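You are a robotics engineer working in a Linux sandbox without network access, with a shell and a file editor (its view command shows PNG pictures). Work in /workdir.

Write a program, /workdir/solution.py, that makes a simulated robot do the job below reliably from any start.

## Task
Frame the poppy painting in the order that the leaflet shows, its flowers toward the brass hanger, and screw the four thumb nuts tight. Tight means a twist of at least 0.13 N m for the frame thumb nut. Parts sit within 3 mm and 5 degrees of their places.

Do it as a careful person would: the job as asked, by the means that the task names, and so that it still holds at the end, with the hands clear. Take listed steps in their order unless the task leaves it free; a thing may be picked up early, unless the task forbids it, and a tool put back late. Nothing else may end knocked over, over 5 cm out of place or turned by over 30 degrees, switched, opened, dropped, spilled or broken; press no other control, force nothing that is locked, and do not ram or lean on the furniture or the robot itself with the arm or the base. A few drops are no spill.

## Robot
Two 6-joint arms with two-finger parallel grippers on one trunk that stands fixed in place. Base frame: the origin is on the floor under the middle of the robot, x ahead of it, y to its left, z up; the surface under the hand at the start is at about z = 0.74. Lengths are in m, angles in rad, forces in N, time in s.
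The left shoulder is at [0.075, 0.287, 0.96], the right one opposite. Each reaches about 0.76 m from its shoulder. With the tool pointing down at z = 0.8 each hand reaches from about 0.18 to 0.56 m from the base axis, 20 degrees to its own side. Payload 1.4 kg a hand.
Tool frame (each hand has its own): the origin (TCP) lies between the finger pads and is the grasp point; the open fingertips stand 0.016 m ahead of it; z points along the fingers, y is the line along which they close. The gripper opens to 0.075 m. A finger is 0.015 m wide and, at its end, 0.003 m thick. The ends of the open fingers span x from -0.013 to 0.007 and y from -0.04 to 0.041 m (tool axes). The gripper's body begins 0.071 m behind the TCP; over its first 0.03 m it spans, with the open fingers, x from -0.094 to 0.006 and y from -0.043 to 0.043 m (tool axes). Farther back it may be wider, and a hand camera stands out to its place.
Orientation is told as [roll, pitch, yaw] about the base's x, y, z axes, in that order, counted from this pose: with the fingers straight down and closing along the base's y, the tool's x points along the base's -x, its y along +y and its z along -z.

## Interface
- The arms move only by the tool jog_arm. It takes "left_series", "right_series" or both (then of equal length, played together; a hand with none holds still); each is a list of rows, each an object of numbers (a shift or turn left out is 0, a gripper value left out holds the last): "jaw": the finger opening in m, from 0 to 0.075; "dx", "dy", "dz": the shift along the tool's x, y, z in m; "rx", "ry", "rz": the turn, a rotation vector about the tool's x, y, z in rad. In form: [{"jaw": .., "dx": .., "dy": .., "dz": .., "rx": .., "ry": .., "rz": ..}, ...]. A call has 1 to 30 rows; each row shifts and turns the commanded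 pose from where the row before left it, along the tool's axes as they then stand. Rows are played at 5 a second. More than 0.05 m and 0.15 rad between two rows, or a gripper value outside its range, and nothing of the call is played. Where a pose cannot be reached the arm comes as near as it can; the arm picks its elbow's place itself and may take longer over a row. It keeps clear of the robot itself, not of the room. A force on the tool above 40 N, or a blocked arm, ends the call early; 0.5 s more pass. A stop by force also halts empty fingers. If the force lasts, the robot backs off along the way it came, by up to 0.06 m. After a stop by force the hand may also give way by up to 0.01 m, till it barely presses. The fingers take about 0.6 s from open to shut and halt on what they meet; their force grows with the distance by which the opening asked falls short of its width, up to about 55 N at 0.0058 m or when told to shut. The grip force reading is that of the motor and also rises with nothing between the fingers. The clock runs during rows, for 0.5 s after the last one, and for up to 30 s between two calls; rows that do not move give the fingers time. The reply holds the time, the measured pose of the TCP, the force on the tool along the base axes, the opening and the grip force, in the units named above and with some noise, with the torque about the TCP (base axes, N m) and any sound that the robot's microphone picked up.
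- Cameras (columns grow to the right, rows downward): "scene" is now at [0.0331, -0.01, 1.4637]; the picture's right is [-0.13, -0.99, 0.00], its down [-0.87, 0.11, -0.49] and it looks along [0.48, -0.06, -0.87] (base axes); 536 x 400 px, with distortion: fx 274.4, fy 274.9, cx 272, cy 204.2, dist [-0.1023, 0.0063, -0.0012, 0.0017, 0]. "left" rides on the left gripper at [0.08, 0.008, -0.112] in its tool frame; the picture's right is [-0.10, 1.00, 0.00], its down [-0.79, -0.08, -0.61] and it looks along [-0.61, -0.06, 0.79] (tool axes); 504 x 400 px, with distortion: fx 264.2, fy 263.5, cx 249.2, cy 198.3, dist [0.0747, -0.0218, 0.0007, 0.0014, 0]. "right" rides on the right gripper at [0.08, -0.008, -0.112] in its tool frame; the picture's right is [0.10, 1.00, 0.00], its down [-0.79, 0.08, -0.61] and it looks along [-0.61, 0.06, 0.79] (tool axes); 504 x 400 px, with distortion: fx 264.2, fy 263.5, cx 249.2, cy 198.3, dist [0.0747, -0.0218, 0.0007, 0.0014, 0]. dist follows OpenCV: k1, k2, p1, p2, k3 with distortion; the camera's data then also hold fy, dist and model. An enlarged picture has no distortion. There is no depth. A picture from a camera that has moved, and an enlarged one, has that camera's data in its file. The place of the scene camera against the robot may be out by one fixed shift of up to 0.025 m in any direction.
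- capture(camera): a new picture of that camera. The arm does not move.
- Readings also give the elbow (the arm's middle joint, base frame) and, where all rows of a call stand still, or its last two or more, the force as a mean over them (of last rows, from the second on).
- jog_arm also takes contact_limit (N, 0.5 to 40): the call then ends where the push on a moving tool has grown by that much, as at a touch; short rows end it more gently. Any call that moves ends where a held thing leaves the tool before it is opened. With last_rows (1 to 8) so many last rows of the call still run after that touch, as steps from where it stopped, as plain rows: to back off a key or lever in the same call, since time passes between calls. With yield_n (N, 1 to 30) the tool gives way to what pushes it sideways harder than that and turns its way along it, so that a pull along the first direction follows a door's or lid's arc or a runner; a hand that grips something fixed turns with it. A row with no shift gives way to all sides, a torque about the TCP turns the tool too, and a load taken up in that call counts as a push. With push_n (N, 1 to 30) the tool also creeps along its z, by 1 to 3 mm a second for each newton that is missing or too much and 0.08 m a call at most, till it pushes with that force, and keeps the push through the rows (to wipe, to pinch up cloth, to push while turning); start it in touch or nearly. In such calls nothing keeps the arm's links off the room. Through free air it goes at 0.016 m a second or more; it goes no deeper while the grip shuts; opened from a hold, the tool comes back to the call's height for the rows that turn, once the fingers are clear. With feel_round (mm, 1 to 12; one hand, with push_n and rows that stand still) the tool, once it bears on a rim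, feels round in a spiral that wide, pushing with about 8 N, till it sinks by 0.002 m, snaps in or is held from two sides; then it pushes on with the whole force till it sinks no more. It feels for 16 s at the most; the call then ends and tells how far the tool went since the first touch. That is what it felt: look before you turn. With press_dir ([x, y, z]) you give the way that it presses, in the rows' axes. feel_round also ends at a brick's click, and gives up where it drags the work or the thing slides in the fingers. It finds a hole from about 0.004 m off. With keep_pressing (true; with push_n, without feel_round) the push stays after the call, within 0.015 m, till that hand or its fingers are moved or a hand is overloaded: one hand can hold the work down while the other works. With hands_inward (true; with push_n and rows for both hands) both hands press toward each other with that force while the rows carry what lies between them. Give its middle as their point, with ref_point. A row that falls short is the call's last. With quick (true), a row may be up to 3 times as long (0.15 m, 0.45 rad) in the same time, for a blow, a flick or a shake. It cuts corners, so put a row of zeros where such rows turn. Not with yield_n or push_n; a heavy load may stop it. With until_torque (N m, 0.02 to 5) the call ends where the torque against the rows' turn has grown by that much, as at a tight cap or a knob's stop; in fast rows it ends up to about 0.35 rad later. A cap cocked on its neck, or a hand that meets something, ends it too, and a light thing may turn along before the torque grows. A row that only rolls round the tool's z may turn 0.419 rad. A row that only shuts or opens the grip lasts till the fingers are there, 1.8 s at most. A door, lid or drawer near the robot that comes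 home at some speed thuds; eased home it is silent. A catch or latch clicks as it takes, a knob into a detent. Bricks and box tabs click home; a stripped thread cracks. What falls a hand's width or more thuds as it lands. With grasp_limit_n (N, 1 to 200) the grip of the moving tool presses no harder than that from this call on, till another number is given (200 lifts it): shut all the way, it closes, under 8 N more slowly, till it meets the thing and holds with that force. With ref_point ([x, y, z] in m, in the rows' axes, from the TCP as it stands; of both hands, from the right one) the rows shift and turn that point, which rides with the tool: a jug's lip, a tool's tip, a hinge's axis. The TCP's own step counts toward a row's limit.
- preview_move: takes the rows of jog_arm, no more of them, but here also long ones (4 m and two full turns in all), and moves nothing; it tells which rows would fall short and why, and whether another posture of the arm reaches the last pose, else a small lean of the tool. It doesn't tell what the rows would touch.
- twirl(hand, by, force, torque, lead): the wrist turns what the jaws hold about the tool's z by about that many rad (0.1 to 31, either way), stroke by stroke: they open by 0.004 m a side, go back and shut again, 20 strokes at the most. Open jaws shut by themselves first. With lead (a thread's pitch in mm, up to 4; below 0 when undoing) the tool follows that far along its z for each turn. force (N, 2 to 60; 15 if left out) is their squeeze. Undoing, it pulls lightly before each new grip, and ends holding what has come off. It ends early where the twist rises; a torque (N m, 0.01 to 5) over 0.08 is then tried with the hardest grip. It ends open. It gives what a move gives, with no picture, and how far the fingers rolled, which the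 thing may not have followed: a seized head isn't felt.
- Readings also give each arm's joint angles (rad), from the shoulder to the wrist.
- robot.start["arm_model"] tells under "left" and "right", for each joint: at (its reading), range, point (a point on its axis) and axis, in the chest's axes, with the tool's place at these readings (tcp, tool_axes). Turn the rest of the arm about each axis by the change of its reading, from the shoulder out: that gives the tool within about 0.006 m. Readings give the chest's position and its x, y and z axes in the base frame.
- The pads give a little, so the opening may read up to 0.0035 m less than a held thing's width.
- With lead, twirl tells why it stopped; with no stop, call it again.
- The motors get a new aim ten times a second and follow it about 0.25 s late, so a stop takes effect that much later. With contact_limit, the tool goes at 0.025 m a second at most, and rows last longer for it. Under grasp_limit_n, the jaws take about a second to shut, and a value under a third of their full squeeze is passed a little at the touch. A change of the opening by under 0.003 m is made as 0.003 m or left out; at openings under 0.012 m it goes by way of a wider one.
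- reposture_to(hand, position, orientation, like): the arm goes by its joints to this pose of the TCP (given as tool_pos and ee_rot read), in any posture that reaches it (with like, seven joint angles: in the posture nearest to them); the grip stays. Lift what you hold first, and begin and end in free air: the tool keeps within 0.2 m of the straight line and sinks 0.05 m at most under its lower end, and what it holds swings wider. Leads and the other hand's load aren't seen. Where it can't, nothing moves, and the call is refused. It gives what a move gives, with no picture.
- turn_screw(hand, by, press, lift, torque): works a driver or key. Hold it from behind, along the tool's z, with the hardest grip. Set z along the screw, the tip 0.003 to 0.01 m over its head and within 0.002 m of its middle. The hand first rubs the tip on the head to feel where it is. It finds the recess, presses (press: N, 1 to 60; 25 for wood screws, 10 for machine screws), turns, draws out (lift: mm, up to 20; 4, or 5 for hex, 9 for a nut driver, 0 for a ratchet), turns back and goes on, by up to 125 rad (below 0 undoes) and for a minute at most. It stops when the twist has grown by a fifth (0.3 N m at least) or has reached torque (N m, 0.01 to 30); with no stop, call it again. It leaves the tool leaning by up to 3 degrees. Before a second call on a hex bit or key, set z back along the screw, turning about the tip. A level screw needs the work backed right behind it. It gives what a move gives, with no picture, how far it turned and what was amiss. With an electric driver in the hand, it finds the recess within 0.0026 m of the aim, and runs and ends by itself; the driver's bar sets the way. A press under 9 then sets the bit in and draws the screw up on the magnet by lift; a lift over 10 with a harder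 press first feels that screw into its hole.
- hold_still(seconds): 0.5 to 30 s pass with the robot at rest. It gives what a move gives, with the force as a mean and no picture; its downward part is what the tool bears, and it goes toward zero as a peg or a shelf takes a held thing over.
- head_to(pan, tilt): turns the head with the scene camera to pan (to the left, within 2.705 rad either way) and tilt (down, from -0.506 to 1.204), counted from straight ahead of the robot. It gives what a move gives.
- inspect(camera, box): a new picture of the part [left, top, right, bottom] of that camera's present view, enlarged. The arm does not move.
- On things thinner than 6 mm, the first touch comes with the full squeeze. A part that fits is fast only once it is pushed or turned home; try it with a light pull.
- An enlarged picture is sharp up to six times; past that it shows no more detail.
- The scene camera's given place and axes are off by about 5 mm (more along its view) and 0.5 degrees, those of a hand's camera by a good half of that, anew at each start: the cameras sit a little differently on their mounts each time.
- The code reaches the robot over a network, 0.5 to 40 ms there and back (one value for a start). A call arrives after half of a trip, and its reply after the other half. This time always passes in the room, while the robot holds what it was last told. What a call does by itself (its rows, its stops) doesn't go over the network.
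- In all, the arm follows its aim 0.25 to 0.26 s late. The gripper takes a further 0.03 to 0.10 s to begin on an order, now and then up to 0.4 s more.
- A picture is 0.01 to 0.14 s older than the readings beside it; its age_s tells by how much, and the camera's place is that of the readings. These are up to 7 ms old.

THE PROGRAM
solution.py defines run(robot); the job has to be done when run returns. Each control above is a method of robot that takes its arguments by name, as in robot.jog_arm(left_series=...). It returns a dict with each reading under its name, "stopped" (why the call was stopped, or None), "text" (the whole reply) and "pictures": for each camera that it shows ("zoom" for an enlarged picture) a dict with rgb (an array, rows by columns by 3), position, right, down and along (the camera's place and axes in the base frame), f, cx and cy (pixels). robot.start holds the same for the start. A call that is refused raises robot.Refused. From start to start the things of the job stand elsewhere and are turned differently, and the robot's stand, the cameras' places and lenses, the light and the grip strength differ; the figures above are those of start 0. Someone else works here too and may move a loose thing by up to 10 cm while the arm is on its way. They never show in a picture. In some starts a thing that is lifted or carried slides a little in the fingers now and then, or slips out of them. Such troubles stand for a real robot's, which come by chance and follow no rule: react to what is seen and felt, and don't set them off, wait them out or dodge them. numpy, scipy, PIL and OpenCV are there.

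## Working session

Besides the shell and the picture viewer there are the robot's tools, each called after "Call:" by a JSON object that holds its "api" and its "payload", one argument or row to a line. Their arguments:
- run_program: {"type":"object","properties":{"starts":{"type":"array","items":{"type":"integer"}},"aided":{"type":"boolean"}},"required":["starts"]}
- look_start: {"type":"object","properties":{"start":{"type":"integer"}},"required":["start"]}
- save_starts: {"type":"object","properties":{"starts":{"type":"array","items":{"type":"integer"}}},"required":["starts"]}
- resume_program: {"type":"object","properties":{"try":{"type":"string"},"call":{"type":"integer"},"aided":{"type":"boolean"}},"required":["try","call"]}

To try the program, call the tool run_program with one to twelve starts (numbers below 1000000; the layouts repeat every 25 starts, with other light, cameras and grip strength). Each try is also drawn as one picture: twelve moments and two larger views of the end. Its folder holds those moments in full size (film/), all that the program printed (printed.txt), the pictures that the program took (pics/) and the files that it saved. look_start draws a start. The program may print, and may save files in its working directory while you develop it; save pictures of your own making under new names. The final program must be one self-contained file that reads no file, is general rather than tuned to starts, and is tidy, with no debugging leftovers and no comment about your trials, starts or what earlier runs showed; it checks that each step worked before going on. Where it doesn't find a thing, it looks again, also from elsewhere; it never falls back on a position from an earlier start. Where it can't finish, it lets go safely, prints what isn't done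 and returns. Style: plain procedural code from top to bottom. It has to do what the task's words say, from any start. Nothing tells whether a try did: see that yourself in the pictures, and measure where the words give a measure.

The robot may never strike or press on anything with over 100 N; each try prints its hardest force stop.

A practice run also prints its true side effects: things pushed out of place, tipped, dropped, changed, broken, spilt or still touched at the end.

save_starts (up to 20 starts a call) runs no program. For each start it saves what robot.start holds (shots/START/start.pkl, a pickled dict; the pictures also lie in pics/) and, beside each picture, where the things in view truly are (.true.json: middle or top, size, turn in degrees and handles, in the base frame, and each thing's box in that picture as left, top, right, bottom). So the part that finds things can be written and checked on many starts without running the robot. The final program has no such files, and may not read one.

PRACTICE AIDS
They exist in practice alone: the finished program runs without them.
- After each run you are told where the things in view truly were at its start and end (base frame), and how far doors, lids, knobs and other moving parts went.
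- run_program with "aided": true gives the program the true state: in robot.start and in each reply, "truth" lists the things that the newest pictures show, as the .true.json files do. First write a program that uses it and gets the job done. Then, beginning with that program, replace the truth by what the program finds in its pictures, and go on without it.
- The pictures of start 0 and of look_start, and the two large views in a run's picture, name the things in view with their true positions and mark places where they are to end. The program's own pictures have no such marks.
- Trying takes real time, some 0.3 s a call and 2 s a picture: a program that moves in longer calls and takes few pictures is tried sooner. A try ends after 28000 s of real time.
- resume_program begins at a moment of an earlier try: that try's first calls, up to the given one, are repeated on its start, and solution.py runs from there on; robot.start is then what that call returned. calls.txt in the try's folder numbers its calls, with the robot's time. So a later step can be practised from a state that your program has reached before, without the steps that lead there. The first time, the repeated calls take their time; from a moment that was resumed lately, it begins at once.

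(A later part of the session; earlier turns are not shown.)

```bash
cd /workdir/dev; cat ctl.py plan.py
```

```text
# ---------------------------------------------------------------- where the hands truly are
# The readings come from the motors. Each arm's joint offsets, sag and the shift of its base are learnt
# from what its camera sees of the parts.

W = SimpleNamespace()
PLAY = np.radians(0.2)
RUN_UP = np.array([0.022, 0.014, 0.018, 0.018, 0.018, 0.018])
MODEL_MEAN = np.r_[np.zeros(6), 0.002, 0.002, 0.003, 0.003, np.zeros(5), PLAY]
MODEL_SPREAD = np.r_[0.01, 0.02, 0.02, 0.05, 0.04, 0.05, 0.001, 0.002, 0.01, 0.01, 0.015, 0.015, 0.008, 0.005, 0.005, 0.001]
FINGERTIP = np.array([0.004, 0.0022, 0.0168])
OPEN = 0.075


class Setback(Exception):
    """A step did not work. It may be tried again after a new look at the table."""


def new_arm(reply, hand):
    q, whole = np.delete(reply[hand + '_joint angles'], 2), view_of(reply['pictures'][hand])
    return SimpleNamespace(q=q, aim=q.copy(), goal=q.copy(), way=np.zeros(6), bias=np.zeros(6), slack=0.0, jaw=OPEN,
                           twist=0.0, model=MODEL_MEAN.copy(), notes=[], fix=np.eye(4), whole=whole,
                           camera=inv(read_pose(reply, hand)) @ whole['T'], load=None, taken=None, parked=False,
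                           adrift=False)


def note_readings(reply):
    for hand, arm in W.arms.items():
        q = np.delete(reply[hand + '_joint angles'], 2)
        J = jacobian(hand, q) * np.array([1, 1, 1, 0.3, 0.3, 0.3])[:, None]
        miss = gap(forward(hand, q), read_pose(reply, hand)) * [1, 1, 1, 0.3, 0.3, 0.3]
        q = q + np.linalg.solve(J.T @ J + 0.003 * np.eye(6), J.T @ miss)
        arm.q, arm.jaw, arm.twist = q, reply[hand + '_gripper_width'], reply[hand + '_moment'][2]
    return reply


def weight_torques(hand, q):
    T, points, axes = chain(hand, q)
    weights = [((points[1] + points[2]) / 2, 12, 1), ((points[2] + points[3]) / 2, 10, 2), (points[4], 7, 3),
               (apply(T, [-0.03, 0, -0.1]), 7, 4)]
    torque = np.zeros(6)
    for place, weight, last in weights:
        arms = place - points[:last + 1]
        torque[:last + 1] += weight * (arms[:, 0] * axes[:last + 1, 1] - arms[:, 1] * axes[:last + 1, 0])
    return torque


def joint_errors(hand, q, slack, model):
    return model[:6] + np.r_[model[15] * slack, model[6:10] * weight_torques(hand, q)[1:5], 0]


def lag(hand, q):
    """How far friction holds each sliding joint behind its aim."""
    return np.array([0.0045, 0.002 + 0.0012 * abs(weight_torques(hand, q)[1]), 0.0068, 0.0085, 0.0083, 0.0077])


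def base_error(hand, model):
    return about(shoulder(hand), turn([model[13], model[14], 0]), model[10:13])


def modelled(hand, q, slack, model):
    return base_error(hand, model) @ forward(hand, q + joint_errors(hand, q, slack, model))


def tool(hand):
    """The best knowledge of the tool's true pose."""
    arm = W.arms[hand]
    return arm.fix @ modelled(hand, arm.q, arm.slack, arm.model)


def joints_for(hand, T, slack=0.0):
    """The readings at which the tool truly has this pose, and their margin to the limits."""
    arm = W.arms[hand]
    true, margin = inverse(hand, inv(arm.fix @ base_error(hand, arm.model)) @ T)
    q = true - joint_errors(hand, true - arm.model[:6], slack, arm.model)
    return q, min(margin, (q - LIMITS[:, 0]).min(), (LIMITS[:, 1] - q).min(), 0.5 * (q[2] - FORE_BEND - 0.05))


def learn(hand, seen, covariance):
    """Take in a sighting of the tool's true pose, with its covariance about the TCP."""
    arm = W.arms[hand]
    floor = np.diag(np.array([0.0007] * 3 + [0.002] * 3) ** 2)
    note = (arm.q.copy(), arm.slack, seen, np.linalg.cholesky(np.linalg.inv(covariance + floor)).T)
    if len(arm.notes) < 24:
        arm.notes.append(note)

        def misses(x):
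            model = MODEL_MEAN + x * MODEL_SPREAD
            return np.concatenate([x] + [w @ gap(modelled(hand, q, slack, model), T) for q, slack, T, w in arm.notes])

        fit = least_squares(misses, (arm.model - MODEL_MEAN) / MODEL_SPREAD, loss='soft_l1', f_scale=2.5, max_nfev=4)
        arm.model = MODEL_MEAN + fit.x * MODEL_SPREAD


# ---------------------------------------------------------------- looking with the hands

def finger_mask(view, T, jaw):
    """The part of a hand camera's picture that the gripper covers."""
    mask = np.zeros(view['rgb'].shape[:2], np.uint8)
    solids = [[[x, y, z] for x in (0.008, -0.09) for y in (-0.062, 0.062) for z in (-0.066, -0.1)]]
    for s in (1, -1):
        slices = [(0.0185, -0.005, 0.004), (-0.01, -0.018, 0.0115), (-0.05, -0.05, 0.03), (-0.071, -0.085, 0.03)]
        rings = [[[x, s * (jaw / 2 + y), z] for x in (back, 0.006) for y in (-0.001, thick)] for z, back, thick in slices]
        solids += [a + b for a, b in zip(rings, rings[1:])]
    for solid in solids:
        corners = np.clip(project(view, apply(T, solid)), -4000, 4000)
        cv2.fillConvexPoly(mask, cv2.convexHull(corners.astype(np.int32)), 1)
    return cv2.dilate(mask, np.ones((3, 3))).astype(np.float32)


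def hand_view(hand, picture):
    arm, T = W.arms[hand], tool(hand)
    view = dict(view_of(picture), T=T @ arm.camera)
    view['blind'] = finger_mask(view, T, arm.jaw)
    return view


def capture(hand):
    return hand_view(hand, W.robot.capture(camera=hand)['pictures'][hand])


def enlarge(camera, points, margin=0.0):
    """An enlarged picture of the part of a camera's view that holds the points."""
    view = W.scene if camera == 'scene' else dict(W.arms[camera].whole, T=tool(camera) @ W.arms[camera].camera)
    uv, size = project(view, np.atleast_2d(points)), np.array(view['rgb'].shape[1::-1])
    low, high = np.clip(uv.min(0), 0, size), np.clip(uv.max(0), 0, size)
    half = size * np.clip(((high - low) / size).max() * (0.5 + margin), 1 / 12, 0.5)
    middle = np.clip((low + high) / 2, half, size - half)
    sides = [int(a) for a in np.r_[middle - half, middle + half]]
    picture = W.robot.inspect(camera=camera, box=sides)['pictures']['zoom']
    return dict(view_of(picture), T=view['T']) if camera == 'scene' else hand_view(camera, picture)


def find_fingertips(hand, views):
    """Correct the camera's place on the hand by where the open fingertips stand in its pictures."""
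    arm = W.arms[hand]
    view = dict(views[0], T=arm.camera, rgb=np.max([v['rgb'] for v in views], 0))
    across, along = np.meshgrid(np.arange(0.024, 0.056, 0.0002), np.arange(0.034, -0.014, -0.0002))
    rows, misses = [0.07 * np.eye(3)], [np.zeros(3)]
    for s in (1, -1):
        plane = np.stack([np.full_like(across, FINGERTIP[0]), s * across, along], -1)
        light = sample(view['rgb'], project(view, plane))[..., 0] ** GAMMA
        dark = np.percentile(light, 4)
        labels = cv2.connectedComponents((light < dark + 0.12 * (np.median(light) - dark)).astype(np.uint8))[1]
        core = labels == np.bincount(labels[-1][labels[-1] > 0], minlength=1).argmax()
        ground = cv2.dilate(light, np.ones((17, 17)))
        finger = core | (cv2.dilate(core.astype(np.uint8), np.ones((11, 11))) > 0) & (light < (dark + ground) / 2)
        top = np.nonzero(finger.any(1))[0].min()
        seen = np.array([FINGERTIP[0], s * across[top:top + 12][finger[top:top + 12]].mean(), along[top, 0]])
        ray = (seen - arm.camera[:3, 3]) / norm(seen - arm.camera[:3, 3])
        rows.append(np.eye(3) - np.outer(ray, ray))
        misses.append(rows[-1] @ (FINGERTIP * [1, s, 1] + [0, s * arm.jaw / 2, 0] - seen))
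    rows, misses = np.vstack(rows), np.concatenate(misses)
    shift = np.linalg.lstsq(rows, misses, rcond=None)[0]
    trail('tips', hand, shift * 1000, norm(rows @ shift - misses) * 1000)
    if norm(rows @ shift - misses) > 0.0016:
        raise Setback(f'the {hand} camera does not show its fingertips clearly')
    arm.camera = shifted(arm.camera, shift)


def scenery(but=()):
    return [thing for name, thing in W.parts.items() if name not in but]


def held():
    return [arm.load[0] for arm in W.arms.values() if arm.load]


def carry_loads():
    for hand, arm in W.arms.items():
        if arm.load:
            W.parts[arm.load[0]]['T'] = tool(hand) @ arm.load[1]


def locate(hand, view, names=None, wide=0.0):
    """Find the hand's true pose from the named parts in its picture. wide is the angle by which it may be out.

    Returns the share of their outline that shows, or 0. A wide look at all parts also teaches the arm's model.
    """
    arm, study, rough = W.arms[hand], wide and not names, wide > 0.05
    carry_loads()
    names = [n for n in names or W.parts if n not in held() and W.parts[n]['kind'] != 'rest']
    movers, others, T = [W.parts[n] for n in names], scenery(names), tool(hand)

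    def seen_from(T):
        if arm.load:
            W.parts[arm.load[0]]['T'] = T @ arm.load[1]
        return dict(view, T=T @ arm.camera)

    if wide:
        turns = [(0, 1)] * 3 + [(wide, 0.013), (wide, 0.013), (wide * 0.8, 0.03)]
        T = inv(best_motion(seen_from(T), movers, others, T @ arm.camera, turns, 3)) @ T
        spread, reaches = ((0.02, 0.05), (14, 10, 6)) if rough else ((0.0035, 0.008), (10, 6))
        T = inv(align([seen_from(T)], movers, others, T[:3, 3], np.repeat(spread, 3), reaches)[0]) @ T
    spread = np.repeat([0.003, 0.02 if rough else 0.006], 3)
    motion, share, count, covariance = align([seen_from(T)], movers, others, T[:3, 3], spread, (7, 4, 3, 2))
    T = inv(motion) @ T
    seen = share > 0.5 and count > (100 if study else 30) or share > 0.62 and count > 15 and not wide
    seen &= rough or norm(gap(tool(hand), T)[:3]) < 0.016 and norm(gap(tool(hand), T)[3:]) < 0.045
    trail('locate', hand, share=share, count=count, off=gap(tool(hand), T) * 1000, views=[seen_from(T)], things=(movers, others))
    if seen:
        if study:
            learn(hand, T, covariance)
        arm.fix = T @ inv(modelled(hand, arm.q, arm.slack, arm.model))
    carry_loads()
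    return share * seen


# ---------------------------------------------------------------- moving

def row_between(A, B):
    D = inv(A) @ B
    return dict(zip(('dx', 'dy', 'dz', 'rx', 'ry', 'rz'), np.r_[D[:3, 3], turn_of(D[:3, :3])].tolist()))


def play(hand, aims, jaw=None, **options):
    """Send the arm through joint aims, one row each. Returns why it was stopped, or None."""
    arm = W.arms[hand]
    for first in range(0, len(aims), 30):
        chunk = [arm.aim] + list(aims[first:first + 30])
        poses = [forward(hand, q) for q in chunk]
        rows = [row_between(a, b) for a, b in zip(poses, poses[1:])]
        if jaw is not None:
            for row, width in zip(rows, np.broadcast_to(jaw, len(aims))[first:]):
                row['jaw'] = float(width)
        reply = note_readings(W.robot.jog_arm(**{hand + '_series': rows}, **options))
        arm.aim, arm.parked = chunk[-1], False
        stop = reply['stopped'] or ('out of reach' if 'out of reach' in reply['text'] else '')
        if stop:
            trail('stopped', hand, why=reply['stopped'] or [line for line in reply['text'].splitlines() if 'out of reach' in line])
            arm.aim, arm.goal, arm.way, arm.bias, arm.adrift = arm.q.copy(), arm.q.copy(), np.zeros(6), np.zeros(6), True
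            break
    carry_loads()
    if arm.load and 'left the tool' in stop:
        name, arm.load = arm.load[0], None
        raise Setback(f'the {name} slipped out of the fingers')
    return stop


def renew_aim(hand):
    """After a stop, make sure from which pose the robot counts the next rows. For free air only."""
    arm = W.arms[hand]
    T = forward(hand, arm.aim)
    try:
        note_readings(W.robot.reposture_to(hand=hand, position=T[:3, 3].tolist(), like=np.insert(arm.aim, 2, 0).tolist(),
                                           orientation=Rotation.from_matrix(T[:3, :3] @ DOWN).as_euler('xyz').tolist()))
        arm.adrift = False
    except W.robot.Refused as reason:
        print('The aim could not be renewed:', reason)


def follow(hand, path, jaw=None, **options):
    """Lead the joints along a path of readings, each aimed ahead by what its friction holds it back."""
    arm = W.arms[hand]
    aims, mark = [], arm.goal.copy()
    longest = np.array([0.045, 0.135]) * (2.9 if options.get('quick') else 1)
    for q in path:
        moving = (q - mark) * arm.way > 0
        moving |= np.abs(q - mark) > 0.003
        arm.way, mark = np.where(moving, np.sign(q - mark), arm.way), np.where(moving, q, mark)
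        aim, last = mark + arm.bias + lag(hand, mark) * arm.way, aims[-1] if aims else arm.aim
        step = gap(forward(hand, last), forward(hand, aim))
        count = int((norm(step.reshape(2, 3), axis=1) / longest).max()) + 1
        aims += [last + (aim - last) * (k + 1) / count for k in range(count)]
    arm.goal, arm.slack = mark, -arm.way[0]
    if np.ndim(jaw):
        jaw = np.interp(np.linspace(0, 1, len(aims)), np.linspace(0, 1, len(jaw)), jaw)
    return play(hand, aims, jaw, **options)


def take_up_miss(hand, share=1.0):
    """In free air, what the joints fell short by is added to their later aims."""
    arm = W.arms[hand]
    arm.bias = np.clip(arm.bias + share * (arm.goal - arm.q), -0.04, 0.04)
    arm.goal = arm.aim - arm.bias - lag(hand, arm.goal) * arm.way


def intended(hand):
    arm = W.arms[hand]
    return arm.fix @ modelled(hand, arm.goal, arm.slack, arm.model)


def through(hand, poses, jaw=None, **options):
    """Move the tool through true poses, one row each."""
    arm = W.arms[hand]
    path, slack, last = [], arm.slack, arm.goal
    for T in poses:
        q = joints_for(hand, T, slack)[0]
        if abs(q[0] - last[0]) > 0.003:
            slack, last = -np.sign(q[0] - last[0]), q
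            q = joints_for(hand, T, slack)[0]
        path.append(q)
    return follow(hand, path, jaw, **options)


def steps(A, B, step):
    d = gap(A, B)
    count = int(max(norm(d[:3]) / step, norm(d[3:]) / (4 * step))) + 1
    return [blend(A, B, (k + 1) / count) for k in range(count)]


def line(hand, T, step=0.02, jaw=None, **options):
    """Move the tool straight to a true pose."""
    return through(hand, steps(intended(hand), T, step), jaw, **options)


def miss_of(hand, T, point=(0, 0, 0)):
    now = tool(hand)
    return np.r_[apply(T, point) - apply(now, point), gap(now, T)[3:]]


def settle(hand, goal, back, near_enough, look=None, tries=5):
    """Come to goal() from the side of back, look, and come again with a better aim until near_enough().

    Every joint arrives sliding, and the same way each time, which makes the arrival repeatable.
    """
    arm = W.arms[hand]
    stroke = joints_for(hand, goal())[0] - joints_for(hand, shifted(goal(), back))[0]
    way = np.where(np.abs(stroke) > 0.002, np.sign(stroke), np.where(arm.way < 0, -1.0, 1.0))
    run_up = np.maximum(RUN_UP - np.abs(stroke), 0) * way
    q = joints_for(hand, goal(), -way[0])[0]
    for attempt in range(tries):
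        path = [q - s * stroke for s in (0.5, 1.0) if attempt]
        path += [q - stroke - s * run_up for s in (1.0, 1.0, 0.6, 0.3, 0.0)]
        count = 4 + int(norm(back) / 0.008)
        if follow(hand, path + [q - stroke * (1 - (k + 1) / count) ** 1.4 for k in range(count)]):
            return False
        if look:
            look()
        done = near_enough()
        if done:
            break
        q = q + (0.6 if attempt else 1.0) * (joints_for(hand, goal(), -way[0])[0] - arm.q)
    take_up_miss(hand)
    return done


def set_jaw(hand, width, rows=2, **options):
    return play(hand, [W.arms[hand].aim] * rows, width, **options)

# ---------------------------------------------------------------- what the hands can reach

TIP = 0.0168
FINGER = np.array([[-0.046, -0.093, 0.025], [-0.033, -0.053, 0.019], [-0.0135, -0.033, 0.011], [0.005, -0.016, 0.006],
                   [TIP, -0.005, 0.0035]])
LAYERS = ['painting', 'red', 'cream', 'gilt', 'pane', 'frame']
SEAT = {'painting': 0.008, 'red': 0.011, 'cream': 0.014, 'gilt': 0.017, 'pane': 0.020, 'frame': WALL_H}
OVERLAP, PINCH_JAW = 0.012, 0.026
DIPS, TILTS = np.radians([28, 33, 38, 44, 50]), np.radians([14, 18, 22, 27, 33])
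RELEASES = np.array(list(itertools.product(DIPS[2:], (0.008, 0.013))))
STAND = dict(part('box', pose()), blocks=np.array([block(-0.3, 0.158, -0.43, 0.43, 0.7, 0.9, 'unsure')] + [
    block(-0.3, 0.135, s * 0.24, s * 0.36, 0.9, 1.05, 'unsure') for s in (1, -1)]))


def hand_points(jaw):
    """Points on the surface of the fingers, the gripper's body, its camera and the wrist, in tool axes."""
    points = []
    for z in np.r_[np.arange(TIP, -0.01, -0.005), -0.016, -0.024, -0.033, -0.046]:
        back, thick = (np.interp(z, FINGER[:, 0], FINGER[:, k]) for k in (1, 2))
        points += itertools.product(np.linspace(back, 0.006, 2 + int(-back / 0.012)),
                                    [s * (jaw / 2 + y) for s in (1, -1) for y in (0, thick)], [z])
    half = max(0.045, 0.032 + jaw / 2)
    points += itertools.product(np.linspace(-0.094, 0.008, 6), np.linspace(-half, half, 3), (-0.055, -0.072, -0.09))
    points += itertools.product((0.066, 0.094), (-0.022, 0, 0.022), (-0.104, -0.132))
    points += [(-0.044 + 0.033 * np.cos(a), 0.033 * np.sin(a), z) for a in np.arange(8) * np.pi / 4
               for z in (-0.12, -0.15, -0.18, -0.21)]
    return np.array(points)


def solids(thing):
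    """Low and high corners of boxes that enclose a part."""
    if thing['kind'] == 'pane':
        return np.array([[-SHEET_X, -SHEET_Y, 0, SHEET_X, SHEET_Y, THICK['pane']]])
    rods = [[x - r, y - r, z0, x + r, y + r, z1 + 0.002] for x, y, r, z0, z1, _ in thing['rods']]
    return np.array(list(thing['blocks'][:, :6]) + rods)


def distance(X, things, far=0.02):
    """How far points are from the nearest of the things, up to a limit."""
    flat_X = X.reshape(-1, 3)
    d = np.full(len(flat_X), far)
    for thing in things:
        boxes = solids(thing)
        low, high = boxes[:, :3].min(0), boxes[:, 3:].max(0)
        corners = apply(thing['T'], list(itertools.product(*zip(low, high))))
        near = np.nonzero(flat_X[:, 2] < corners[:, 2].max() + far)[0]
        near = near[((flat_X[near, :2] > corners.min(0)[:2] - far) & (flat_X[near, :2] < corners.max(0)[:2] + far)).all(1)]
        P = apply(inv(thing['T']), flat_X[near])
        for b in boxes:
            outside = np.maximum(b[:3] - P, P - b[3:])
            d[near] = np.minimum(d[near], norm(np.maximum(outside, 0), axis=1) + np.minimum(outside.max(1), 0))
    return d.reshape(X.shape[:-1])


def clearance(poses, jaw, things):
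    """The room round the hand at each pose. The farther a point is from the fingertips, the more it needs."""
    points = hand_points(jaw)
    X = apply_each(poses, points)
    above_table = np.where(points[:, 2] > 0.004, 0.002, 0) + X[..., 2] - TABLE
    return (np.minimum(distance(X, things), above_table) - 0.025 * (TIP - points[:, 2])).min(-1)


def ease(hand, stages):
    """How well candidates can be carried out, from 1 (easily) down to 0 and below (not at all).

    Each stage holds the candidates' tool poses, the jaws' opening and the things to keep clear of.
    """
    score = np.ones(np.broadcast_shapes(*[poses.shape[:-2] for poses, _, _ in stages]))
    model, readings = W.arms[hand].model, []
    for poses, _, _ in stages:
        q, margin = inverse(hand, inv(base_error(hand, model)) @ poses)
        q = np.broadcast_to(q - model[:6], score.shape + (6,))
        margin = np.minimum(margin, np.minimum(q - LIMITS[:, 0], LIMITS[:, 1] - q).min(-1))
        score = np.minimum(score, (margin - 0.06) / 0.25)
        readings.append(q)
    for q, (poses, jaw, things) in zip(readings, stages):
        poses = np.broadcast_to(poses, score.shape + (4, 4))
        near = (score > 0) & (poses[..., 0, 3] < 0.4)
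        room = distance(apply_each(forward(hand, q[near]), hand_points(jaw)), [STAND], 0.03).min(-1)
        score[near] = np.minimum(score[near], (room - 0.003) / 0.027)
        if things is not None:
            score[score > 0] = np.minimum(score[score > 0], clearance(poses[score > 0], jaw, things) / 0.002)
    return score


def edge_frame(side, half_x=SHEET_X, half_y=SHEET_Y):
    """The middle of one of a part's four lower edges, with x pointing inward."""
    return pose(R=rz(side * np.pi / 2)) @ pose([-(half_x, half_y)[side % 2], 0, 0])


def half_length(side):
    return (SHEET_X, SHEET_Y)[side % 2]


def border_grips(kind):
    """Ways to take a part by its border from above: tool poses in the part's axes, with width and awkwardness."""
    grips = []
    size, spots, low = (FRAME_X, FRAME_Y), (0.0, -0.007, 0.007), 0.002
    if kind == 'back':
        widths, spots, low = (WALL_W, WALL_W), (-0.036, 0.036), 0.011
    elif kind == 'frame':
        widths, spots = (FRAME_X - WINDOW_X, FRAME_Y - WINDOW_Y), (0.0, -0.025, 0.025)
    else:
        widths, size, low = BORDER[kind], (SHEET_X, SHEET_Y), -0.0025
    for side, way, lean, spot in itertools.product(range(4), (1, -1), np.radians([-20, -5, 10, 20, 30, 38, 45]), spots):
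        R, width = tool_axes(way * np.pi / 2, lean), widths[side % 2]
        tips = np.array([[x, 0, TIP] for x in (-0.005, 0.006)]) @ R.T
        G = pose([width / 2, spot - tips[:, 1].mean(), low - tips[:, 2].min()], R)
        grips.append(SimpleNamespace(T=edge_frame(side, *size) @ G, side=side, width=width,
                                     cost=0.3 * abs(lean - 0.2) + 3 * abs(spot) + 0.03 * (side % 2 == 0)))
    return grips


def tipped(side, tilt, roll=0.0):
    """A sheet raised at one side, and rolled, about a corner of its opposite edge."""
    corner = edge_frame(side) @ pose([2 * half_length(side), -np.sign(roll) * half_length(side + 1), 0])
    return corner @ pose(R=spin(0, roll) @ spin(1, tilt)) @ inv(corner)


def under_edge(grip, dip, jaw, tilt=0.0):
    """An open pinch, turned down by dip, whose lower finger bears the edge of a sheet that is tipped by tilt."""
    edge = edge_frame(grip.side)
    raised = (tipped(grip.side, tilt) @ edge)[:3, 3] - edge[:3, 3]
    return shifted(edge @ pose(R=spin(1, dip)) @ pose([0, 0, max(jaw / 2 - grip.G[2, 3], 0)]) @ grip.G, raised)


def scoop(grip, dip, back=0.0):
    """The open pinch with its lower fingertip just over the table, under the edge of a sheet on its rest."""
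    T = under_edge(grip, dip, PINCH_JAW)
    low = apply(T, hand_points(PINCH_JAW)[:8])[:, 2].min()
    return shifted(T, UP * min(0.0015 - REST_H - low, 0) - back * edge_frame(grip.side)[:3, 0])


def letting_go(kind, side, high):
    """The tilt at which a sheet's edge, and the fingertip under it, is so high over the wall."""
    return np.arcsin((WALL_H + high - SEAT[kind]) / (2 * half_length(side)))


@functools.lru_cache
def pinch_grips(kind):
    """Ways to take a sheet by its faces. G is the tool's pose in the axes of the edge that is held.

    With each go the poses, in the sheet's axes, to scoop it up, to carry it tipped and to let go of it.
    """
    grips = []
    for side, top, slant, spot in itertools.product(range(4), (1, -1), np.arange(-4, 5) * 0.2, np.arange(-2, 3) * 0.0125):
        R = rz(slant) @ np.array([[0, 0, 1], [top, 0, 0], [0, top, 0]])
        G = pose([OVERLAP, spot, THICK[kind] / 2] - TIP * R[:, 2], R)
        grip = SimpleNamespace(T=edge_frame(side) @ G, G=G, side=side, cost=0.4 * abs(slant) + 8 * abs(spot))
        grip.scoops = [scoop(grip, dip) for dip in DIPS]
        grip.carries = [tipped(side, tilt) @ grip.T for tilt in TILTS]
        grip.releases = [under_edge(grip, dip, 0.02, letting_go(kind, side, high)) for dip, high in RELEASES]
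        grips.append(grip)
    return grips


def best_of(score, choices, cost):
    best = (score - cost).argmax(1)
    return score[np.arange(len(score)), best], choices[best]


def pinch_picks(hand, grips, T, things):
    """For each grip, the ease of picking a sheet up, the dip to scoop with and the tilt to close at."""
    low, high = T @ np.array([g.scoops for g in grips]), T @ np.array([g.carries for g in grips])
    out = shifted(low, -0.018 * (T @ np.array([edge_frame(g.side) for g in grips]))[:, None, :3, 0])
    a, dips = best_of(ease(hand, [(low, PINCH_JAW, things), (out, PINCH_JAW, things), (shifted(out, 0.04 * UP), 0, None)]),
                      DIPS, 0.4 * DIPS)
    b, tilts = best_of(ease(hand, [(high, 0.006, things), (shifted(high, 0.04 * UP), 0, None)]), TILTS, 0.4 * TILTS)
    return np.minimum(a, b), dips, tilts


def pinch_places(hand, grips, seat, things):
    """For each grip, the ease of laying a sheet in, the tilt to come in at, and the dip and height to let go with."""
    low, high = seat @ np.array([g.releases for g in grips]), seat @ np.array([g.carries for g in grips])
    a, ends = best_of(ease(hand, [(low, 0.02, things), (low @ pose([0, 0, -0.025]), 0, None)]), RELEASES,
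                      0.4 * np.abs(RELEASES[:, 0] - 0.78) + 40 * RELEASES[:, 1])
    b, tilts = best_of(ease(hand, [(shifted(high, -0.003 * UP), 0.013, things), (shifted(high, 0.04 * UP), 0, None)]),
                       TILTS, 0.4 * TILTS)
    return np.minimum(a, b), tilts, *ends.T


def border_places(hand, grips, T, things):
    """For each grip, the ease of having the open fingers round the border of a part at a pose."""
    score = np.zeros(len(grips))
    for width in {g.width for g in grips}:
        some = np.array([g.width == width for g in grips])
        G = T @ np.array([g.T for g in grips])[some]
        score[some] = ease(hand, [(G, width + 0.009, things), (shifted(G, 0.05 * UP), 0, None)])
    return (score,)


def border_picks(hand, grips, T, things):
    """The same for picking up, where the fingertips may also come to stand on what the part lies on."""
    free, standing = (border_places(hand, grips, shifted(T, up * UP), things)[0] for up in (0, 0.004))
    return (np.maximum(free, 0.5 * standing),)


def pushes(side, spot, start):
    """Shut fingers in a gap of the wall, start outside the pocket: tool poses in the back's axes, and their awkwardness."""
    z = np.arange(TIP, -0.006, -0.001)
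    back, thick = (np.interp(z, FINGER[:, 0], FINGER[:, k]) for k in (1, 2))
    tips = np.vstack([np.column_stack([x + 0 * z, s * thick, z]) for x in (back, 0.006) for s in (1, -1)])
    poses, costs = [], []
    for heading, lean in itertools.product(np.arange(24) * np.pi / 12, (0.0, 0.2, 0.4, 0.6, 0.75)):
        R = tool_axes(heading, lean)
        X = tips @ R.T
        height = X[:, 2] - X[:, 2].min()
        lead = X[height < 0.006][X[height < 0.006, 0].argmax()]
        poses.append(pose([-start - lead[0], spot - X[height < 0.006, 1].mean(), WALL_H - 0.004 - X[:, 2].min()], R))
        costs.append(100 * (lead[0] - X[height < 0.002, 0].max()) + 0.2 * abs(lean - 0.3))
    return edge_frame(side) @ np.array(poses), np.array(costs)
```

```bash
cd /workdir/dev; cat act.py shove.py
```

```text
# ---------------------------------------------------------------- going about

PARK = {'left': pose([0.21, 0.35, 1.0], tool_axes(0.3, 0.25)), 'right': pose([0.19, -0.47, 1.0], tool_axes(-0.9, 0.25))}


def obstacles(but=()):
    return scenery(but) + W.room


def corners_of(name):
    boxes = solids(W.parts[name])
    return np.array(list(itertools.product(*zip(boxes[:, :3].min(0), boxes[:, 3:].max(0)))))


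def place_of(name):
    return W.parts[name]['T'][:3, 3]


def bearing(hand, point):
    return np.arctan2(*(point - shoulder(hand))[1::-1])


def reach_to(hand, points):
    return norm((points - shoulder(hand))[..., :2], axis=-1)


def way_to(hand, T):
    """A swing by the joints to a pose, raised on the way as far as hand and load need to pass over things."""
    arm = W.arms[hand]
    start, end = arm.goal, joints_for(hand, T)[0]
    rough = [forward(hand, start + (end - start) * s) for s in np.linspace(0, 1, 9)]
    length = sum(max(norm(gap(a, b)[:3]), 0.33 * norm(gap(a, b)[3:])) for a, b in zip(rough, rough[1:]))
    share = np.linspace(0, 1, int(length / (0.025 if arm.load else 0.035)) + 4)
    eased = 0.5 * share + 0.5 * share ** 2 * (3 - 2 * share)
    poses = np.array([modelled(hand, start + (end - start) * s, 0, arm.model) for s in eased])
    points = hand_points(arm.jaw)
    things = obstacles(arm.load[:1] if arm.load else ()) + [dict(STAND, T=shifted(base_error(hand, arm.model), [0.01, 0, 0]))]
    if arm.load:
        low, high = corners_of(arm.load[0])[[0, -1]]
        spread = np.stack(np.meshgrid(*[np.linspace(a, b, n) for a, b, n in zip(low, high, (11, 9, 2))]), -1)
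        points = np.vstack([points, apply(arm.load[1], spread.reshape(-1, 3))])
    X = apply_each(poses, points)
    lifts = np.arange(0, 0.16, 0.015)
    room = np.array([np.minimum(distance(X + lift * UP, things), X[..., 2] + lift - TABLE - 0.015).min(1) for lift in lifts])
    wanted = np.minimum(0.018, np.interp(share, [0, 0.25, 0.75, 1], [room[0, 0], 0.018, 0.018, room[0, -1]]))
    lift = lifts[np.minimum(room - wanted + 0.001, 0).argmax(0)]
    lift = np.array([(lift - 0.015 * np.abs(np.arange(len(lift)) - k)).max() for k in range(len(lift))])
    path = [joints_for(hand, shifted(P, up * UP))[0] for P, up in zip(poses, lift)]
    path += [joints_for(hand, shifted(T, up * UP))[0] for up in np.arange(lift[-1] - 0.015, -0.001, -0.015)]
    trail('travel', hand, T[:3, 3] * 1000, lift=lift.max(), room=(room - wanted).max(0).min(), margin=joints_for(hand, T)[1])
    return path


def travel(hand, T, jaw=None):
    arm = W.arms[hand]
    arm.fix = np.eye(4)
    for _ in range(2):
        if arm.adrift:
            renew_aim(hand)
        stop = follow(hand, way_to(hand, T), jaw)
        if stop != 'out of reach':
            break
    if stop:
        raise Setback(f'the {hand} arm was stopped on its way')
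    take_up_miss(hand, 0.6)


def rise(hand, height, step=0.012):
    line(hand, shifted(intended(hand), height * UP), step)


def park(hand, aside=0.0):
    """Take a hand out of the scene camera's way. One that holds something only turns aside."""
    arm, T = W.arms[hand], tool(hand)
    if arm.load:
        angle = (0.45 if hand == 'left' else -0.6) * abs(aside) - 0.6 * (hand == 'right') - bearing(hand, T[:3, 3])
        travel(hand, about(shoulder(hand), rz(angle), max(0.86 - T[2, 3], 0) * UP) @ T)
    elif aside or not arm.parked:
        travel(hand, about(shoulder(hand), rz(SIDE[hand] * aside)) @ PARK[hand], OPEN)
        arm.parked = not aside


def use(hand):
    park('left' if hand == 'right' else 'right')
    W.last = hand


def located(hand, view):
    """A hand's picture, with the camera where it is now known to be."""
    return dict(view, T=tool(hand) @ W.arms[hand].camera)


def fit_part(name, T, views, spread, reaches, pivot=(0, 0, 0)):
    """Lay a part's outline on the pictures, from a pose. spread holds how far it may move along and about its own axes."""
    axes = np.kron(np.eye(2), T[:3, :3])
    covariance = axes @ np.diag(np.maximum(spread, 1e-5) ** 2) @ axes.T
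    motion, share, count, _ = align(views, [dict(W.parts[name], T=T)], scenery([name]), apply(T, pivot), covariance, reaches)
    return SimpleNamespace(T=motion @ T, share=share, count=count)


def accept(name, fit, views):
    """Take a fit for a part's pose if enough of the outline was found. Returns that share, or 0."""
    trail('refit', name, gap(W.parts[name]['T'], fit.T) * 1000, share=fit.share, count=fit.count, views=views, things=([dict(W.parts[name], T=fit.T)], scenery([name])))
    if fit.share < 0.4 or fit.count < 20:
        return 0.0
    W.parts[name]['T'] = fit.T
    return fit.share


def refit(name, views, spread, reaches=(8, 5, 3, 2), pivot=(0, 0, 0)):
    return accept(name, fit_part(name, W.parts[name]['T'], views, spread, reaches, pivot), views)


def seek(name, view, axes, spans, blur=3):
    """The pose of a part that fits a picture best, out of six ranges along and about the axes of a pose."""
    return best_motion(view, [W.parts[name]], scenery([name]), axes, spans, blur) @ W.parts[name]['T']


def sight(hand, name):
    """Look with a hand's camera, and make the hand's pose agree with a part's."""
    view = capture(hand)
    locate(hand, view, [name])
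    return located(hand, view)


def first_sight(hand, name):
    """After a journey, find the hand's pose among all parts and make sure that this one is still there."""
    arm, thing, view = W.arms[hand], W.parts[name], capture(hand)
    before, spread = (arm.fix, thing['T']), [0.005, 0.005, 0, 0, 0, 0.04]
    if not locate(hand, view, wide=0.04):
        locate(hand, view)
    refit(name, [located(hand, view)], spread, (12, 8, 5, 3))
    share = locate(hand, view, [name])
    if share < 0.75:
        first, (arm.fix, thing['T']) = (arm.fix, thing['T']), before
        carry_loads()
        shown = outline(located(hand, view), [thing], scenery([name]))[0]
        axes = pose(shown.mean(0) if len(shown) else place_of(name), thing['T'][:3, :3])
        thing['T'] = seek(name, located(hand, view), axes, [(0.024, 0.003)] * 2 + [(0, 1)] * 3 + [(0.19, 0.03)])
        refit(name, [located(hand, view)], spread, (10, 6, 4, 3), apply(inv(thing['T']), axes[:3, 3]))
        if locate(hand, view, [name]) < max(share + 0.05, 0.6):
            arm.fix, thing['T'] = first
            carry_loads()
            if not share:
                raise Setback(f'the {name} is not where it was')
        else:
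            trail('SOUGHT', name, gap(before[1], thing['T']) * 1000)
    return located(hand, view)


def hold(hand, name):
    W.arms[hand].load = (name, inv(tool(hand)) @ W.parts[name]['T'])


def grasp(hand, width, force):
    """Shut the fingers on something of this width."""
    arm = W.arms[hand]
    set_jaw(hand, 0.0, 6, grasp_limit_n=force)
    arm.taken = tool(hand)
    trail('jaw', arm.jaw, width, _T['last'][hand + '_grip_force'])
    if not -0.004 < arm.jaw - width < 0.003:
        raise Setback('the fingers did not close on the part')


def grip_border(hand, name, T, width, force):
    """Come down over a border, to the tool pose T in the part's axes, and take hold of it."""
    def over(height=0.014):
        return shifted(W.parts[name]['T'] @ T, height * UP)

    use(hand)
    travel(hand, over(0.045), width + 0.01)
    first_sight(hand, name)
    settle(hand, over, 0.02 * UP, lambda: norm(miss_of(hand, over())[:2]) < 0.002, lambda: sight(hand, name), 3)
    W.touched.add(name)
    line(hand, over(0), 0.004)
    trail('at grip', miss_of(hand, over(0)) * 1000)
    grasp(hand, width, force)
    hold(hand, name)


def back_off(hand):
    """Open an empty hand a little and take it up, away from whatever it touches."""
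    arm = W.arms[hand]
    if arm.load and arm.load[0] == 'back':
        arm.load = None
    if not arm.load and tool(hand)[2, 3] < 0.84:
        set_jaw(hand, min(max(arm.jaw + 0.012, PINCH_JAW), OPEN), 3)
        line(hand, intended(hand) @ pose([0, 0, -0.025]), 0.005)
    if tool(hand)[2, 3] < 0.84:
        rise(hand, 0.85 - tool(hand)[2, 3])


def put_back(hand):
    """Put what a hand holds down where it was taken."""
    arm = W.arms[hand]
    back_off(hand)
    if arm.load:
        travel(hand, shifted(arm.taken, 0.04 * UP))
        line(hand, arm.taken, 0.005)
        arm.load = None
        back_off(hand)


# ---------------------------------------------------------------- sliding the back to where the hands can work

SLIDE_STEP = np.array([0.0125, 0.0125, np.pi / 24])


def route(ending, judge):
    """The cheapest way to slide the back between the other things, as poses.

    ending gives a cost for stopping at each of many poses, and judge a further one for the best place at each turn.
    """
    B = W.parts['back']['T']
    axes = [np.arange(-16, 9), np.arange(-20, 21), np.arange(-24, 24)]
    x, y, yaw = np.moveaxis(np.stack(np.meshgrid(*axes, indexing='ij'), -1) * SLIDE_STEP + [*B[:2, 3], yaw_of(B)], -1, 0)
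    poses = pose(np.stack([x, y, TABLE + 0 * x], -1), spin(2, yaw))
    free = np.min([distance(np.dstack([GRID, np.full(GRID.shape[:2], TABLE + z)]), obstacles(['back']) + [STAND])
                   for z in (0.005, 0.0155)], 0).astype(np.float32)
    foot = np.vstack([lattice((0.5, 1 / 16), (0.5, 1 / 12)) * [2 * FRAME_X, 2 * FRAME_Y],
                      [[s * 0.012, FRAME_Y + 0.024] for s in (1, -1)]])
    room = np.zeros(x.shape)
    for k in range(x.shape[2]):
        cells = (poses[:, :, k, None, :2, 3] + foot @ poses[0, 0, k, :2, :2].T - GRID[0, 0]) / CELL
        room[:, :, k] = sample(free, cells[..., ::-1]).min(-1)
    nearest = np.minimum(*[reach_to(hand, poses[..., :3, 3]) for hand in SIDE])
    toll = 1 + 4 * (np.maximum(0.018 - room, 0) / 0.012) ** 3 + (np.maximum(nearest - 0.59, 0) / 0.015) ** 2
    index, links = np.arange(x.size).reshape(x.shape), []
    for move in itertools.product((-1, 0, 1), repeat=3):
        a, b = index[1:-1, 1:-1].ravel(), np.roll(index, move, (0, 1, 2))[1:-1, 1:-1].ravel()
        links.append([norm(move * SLIDE_STEP * [1, 1, 0.08]) * (toll.flat[a] + toll.flat[b]) / 2, a, b])
    weights, a, b = map(np.concatenate, zip(*links))
    cost, before = dijkstra(sparse.csr_matrix((weights, (a, b)), (x.size,) * 2), True, index[16, 20, 24], True)
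    cost = cost.reshape(x.shape) + ending(poses) + 0.03 * toll
    ends = [index[..., k].flat[cost[..., k].argmin()] for k in range(0, x.shape[2], 2)]
    path = [min(ends, key=lambda end: cost.flat[end] + judge(poses.reshape(-1, 4, 4)[end]))]
    while before[path[-1]] >= 0:
        path.append(before[path[-1]])
    path = np.column_stack([x.flat[path[::-1]], y.flat[path[::-1]], np.unwrap(yaw.flat[path[::-1]])])
    path[1:-1] = (path[:-2] + 2 * path[1:-1] + path[2:]) / 4
    return np.array([flat(px, py, TABLE, angle) for px, py, angle in path])


def longest_slide(path):
    """The hand and the grip that can follow a path farthest, and the number of its poses."""
    framed = 'frame' in W.laid
    grips = border_grips('frame' if framed else 'back')
    G = np.array([shifted(grip.T, WALL_H * framed * UP) for grip in grips])
    costs, best = np.array([grip.cost for grip in grips]), (-1, None, None, 0, 0)
    for hand in SIDE:
        poses = path @ G[:, None]
        score = ease(hand, [(poses, grips[0].width + 0.01, obstacles(['back'])), (shifted(poses, 0.04 * UP), 0, None)])
        score = np.minimum.accumulate(score, 1)
        merit = np.where(score > 0.1, np.arange(len(path)) + 2 * score - 2 * costs[:, None] + 0.5 * (hand == W.last), -1)
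        k, last = np.unravel_index(merit.argmax(), merit.shape)
        if merit[k, last] > best[0]:
            best = (merit[k, last], hand, G[k], grips[k].width, last + 1)
    return best[1:]


def slide_back(ending, judge):
    """Slide the back, empty or framed, in as many grips as it takes, to where the cost of ending is low."""
    for _ in range(5):
        path = route(ending, judge)
        hand, G, width, count = longest_slide(path)
        trail('SLIDE', hand, count, len(path), path[-1][:2, 3] * 1000, np.degrees(yaw_of(path[-1])))
        if count < 2:
            return
        grip_border(hand, 'back', G, width, 40)
        through(hand, [T for A, B in zip(path, path[1:count]) for T in steps(A @ G, B @ G, 0.012)])
        set_jaw(hand, width + 0.01, 3)
        W.arms[hand].load = None
        W.parts['back']['T'] = flat(*place_of('back')[:2], TABLE, yaw_of(W.parts['back']['T']))
        rise(hand, 0.05)
        survey()
        true_pose('back')
        if count == len(path):
            return
```

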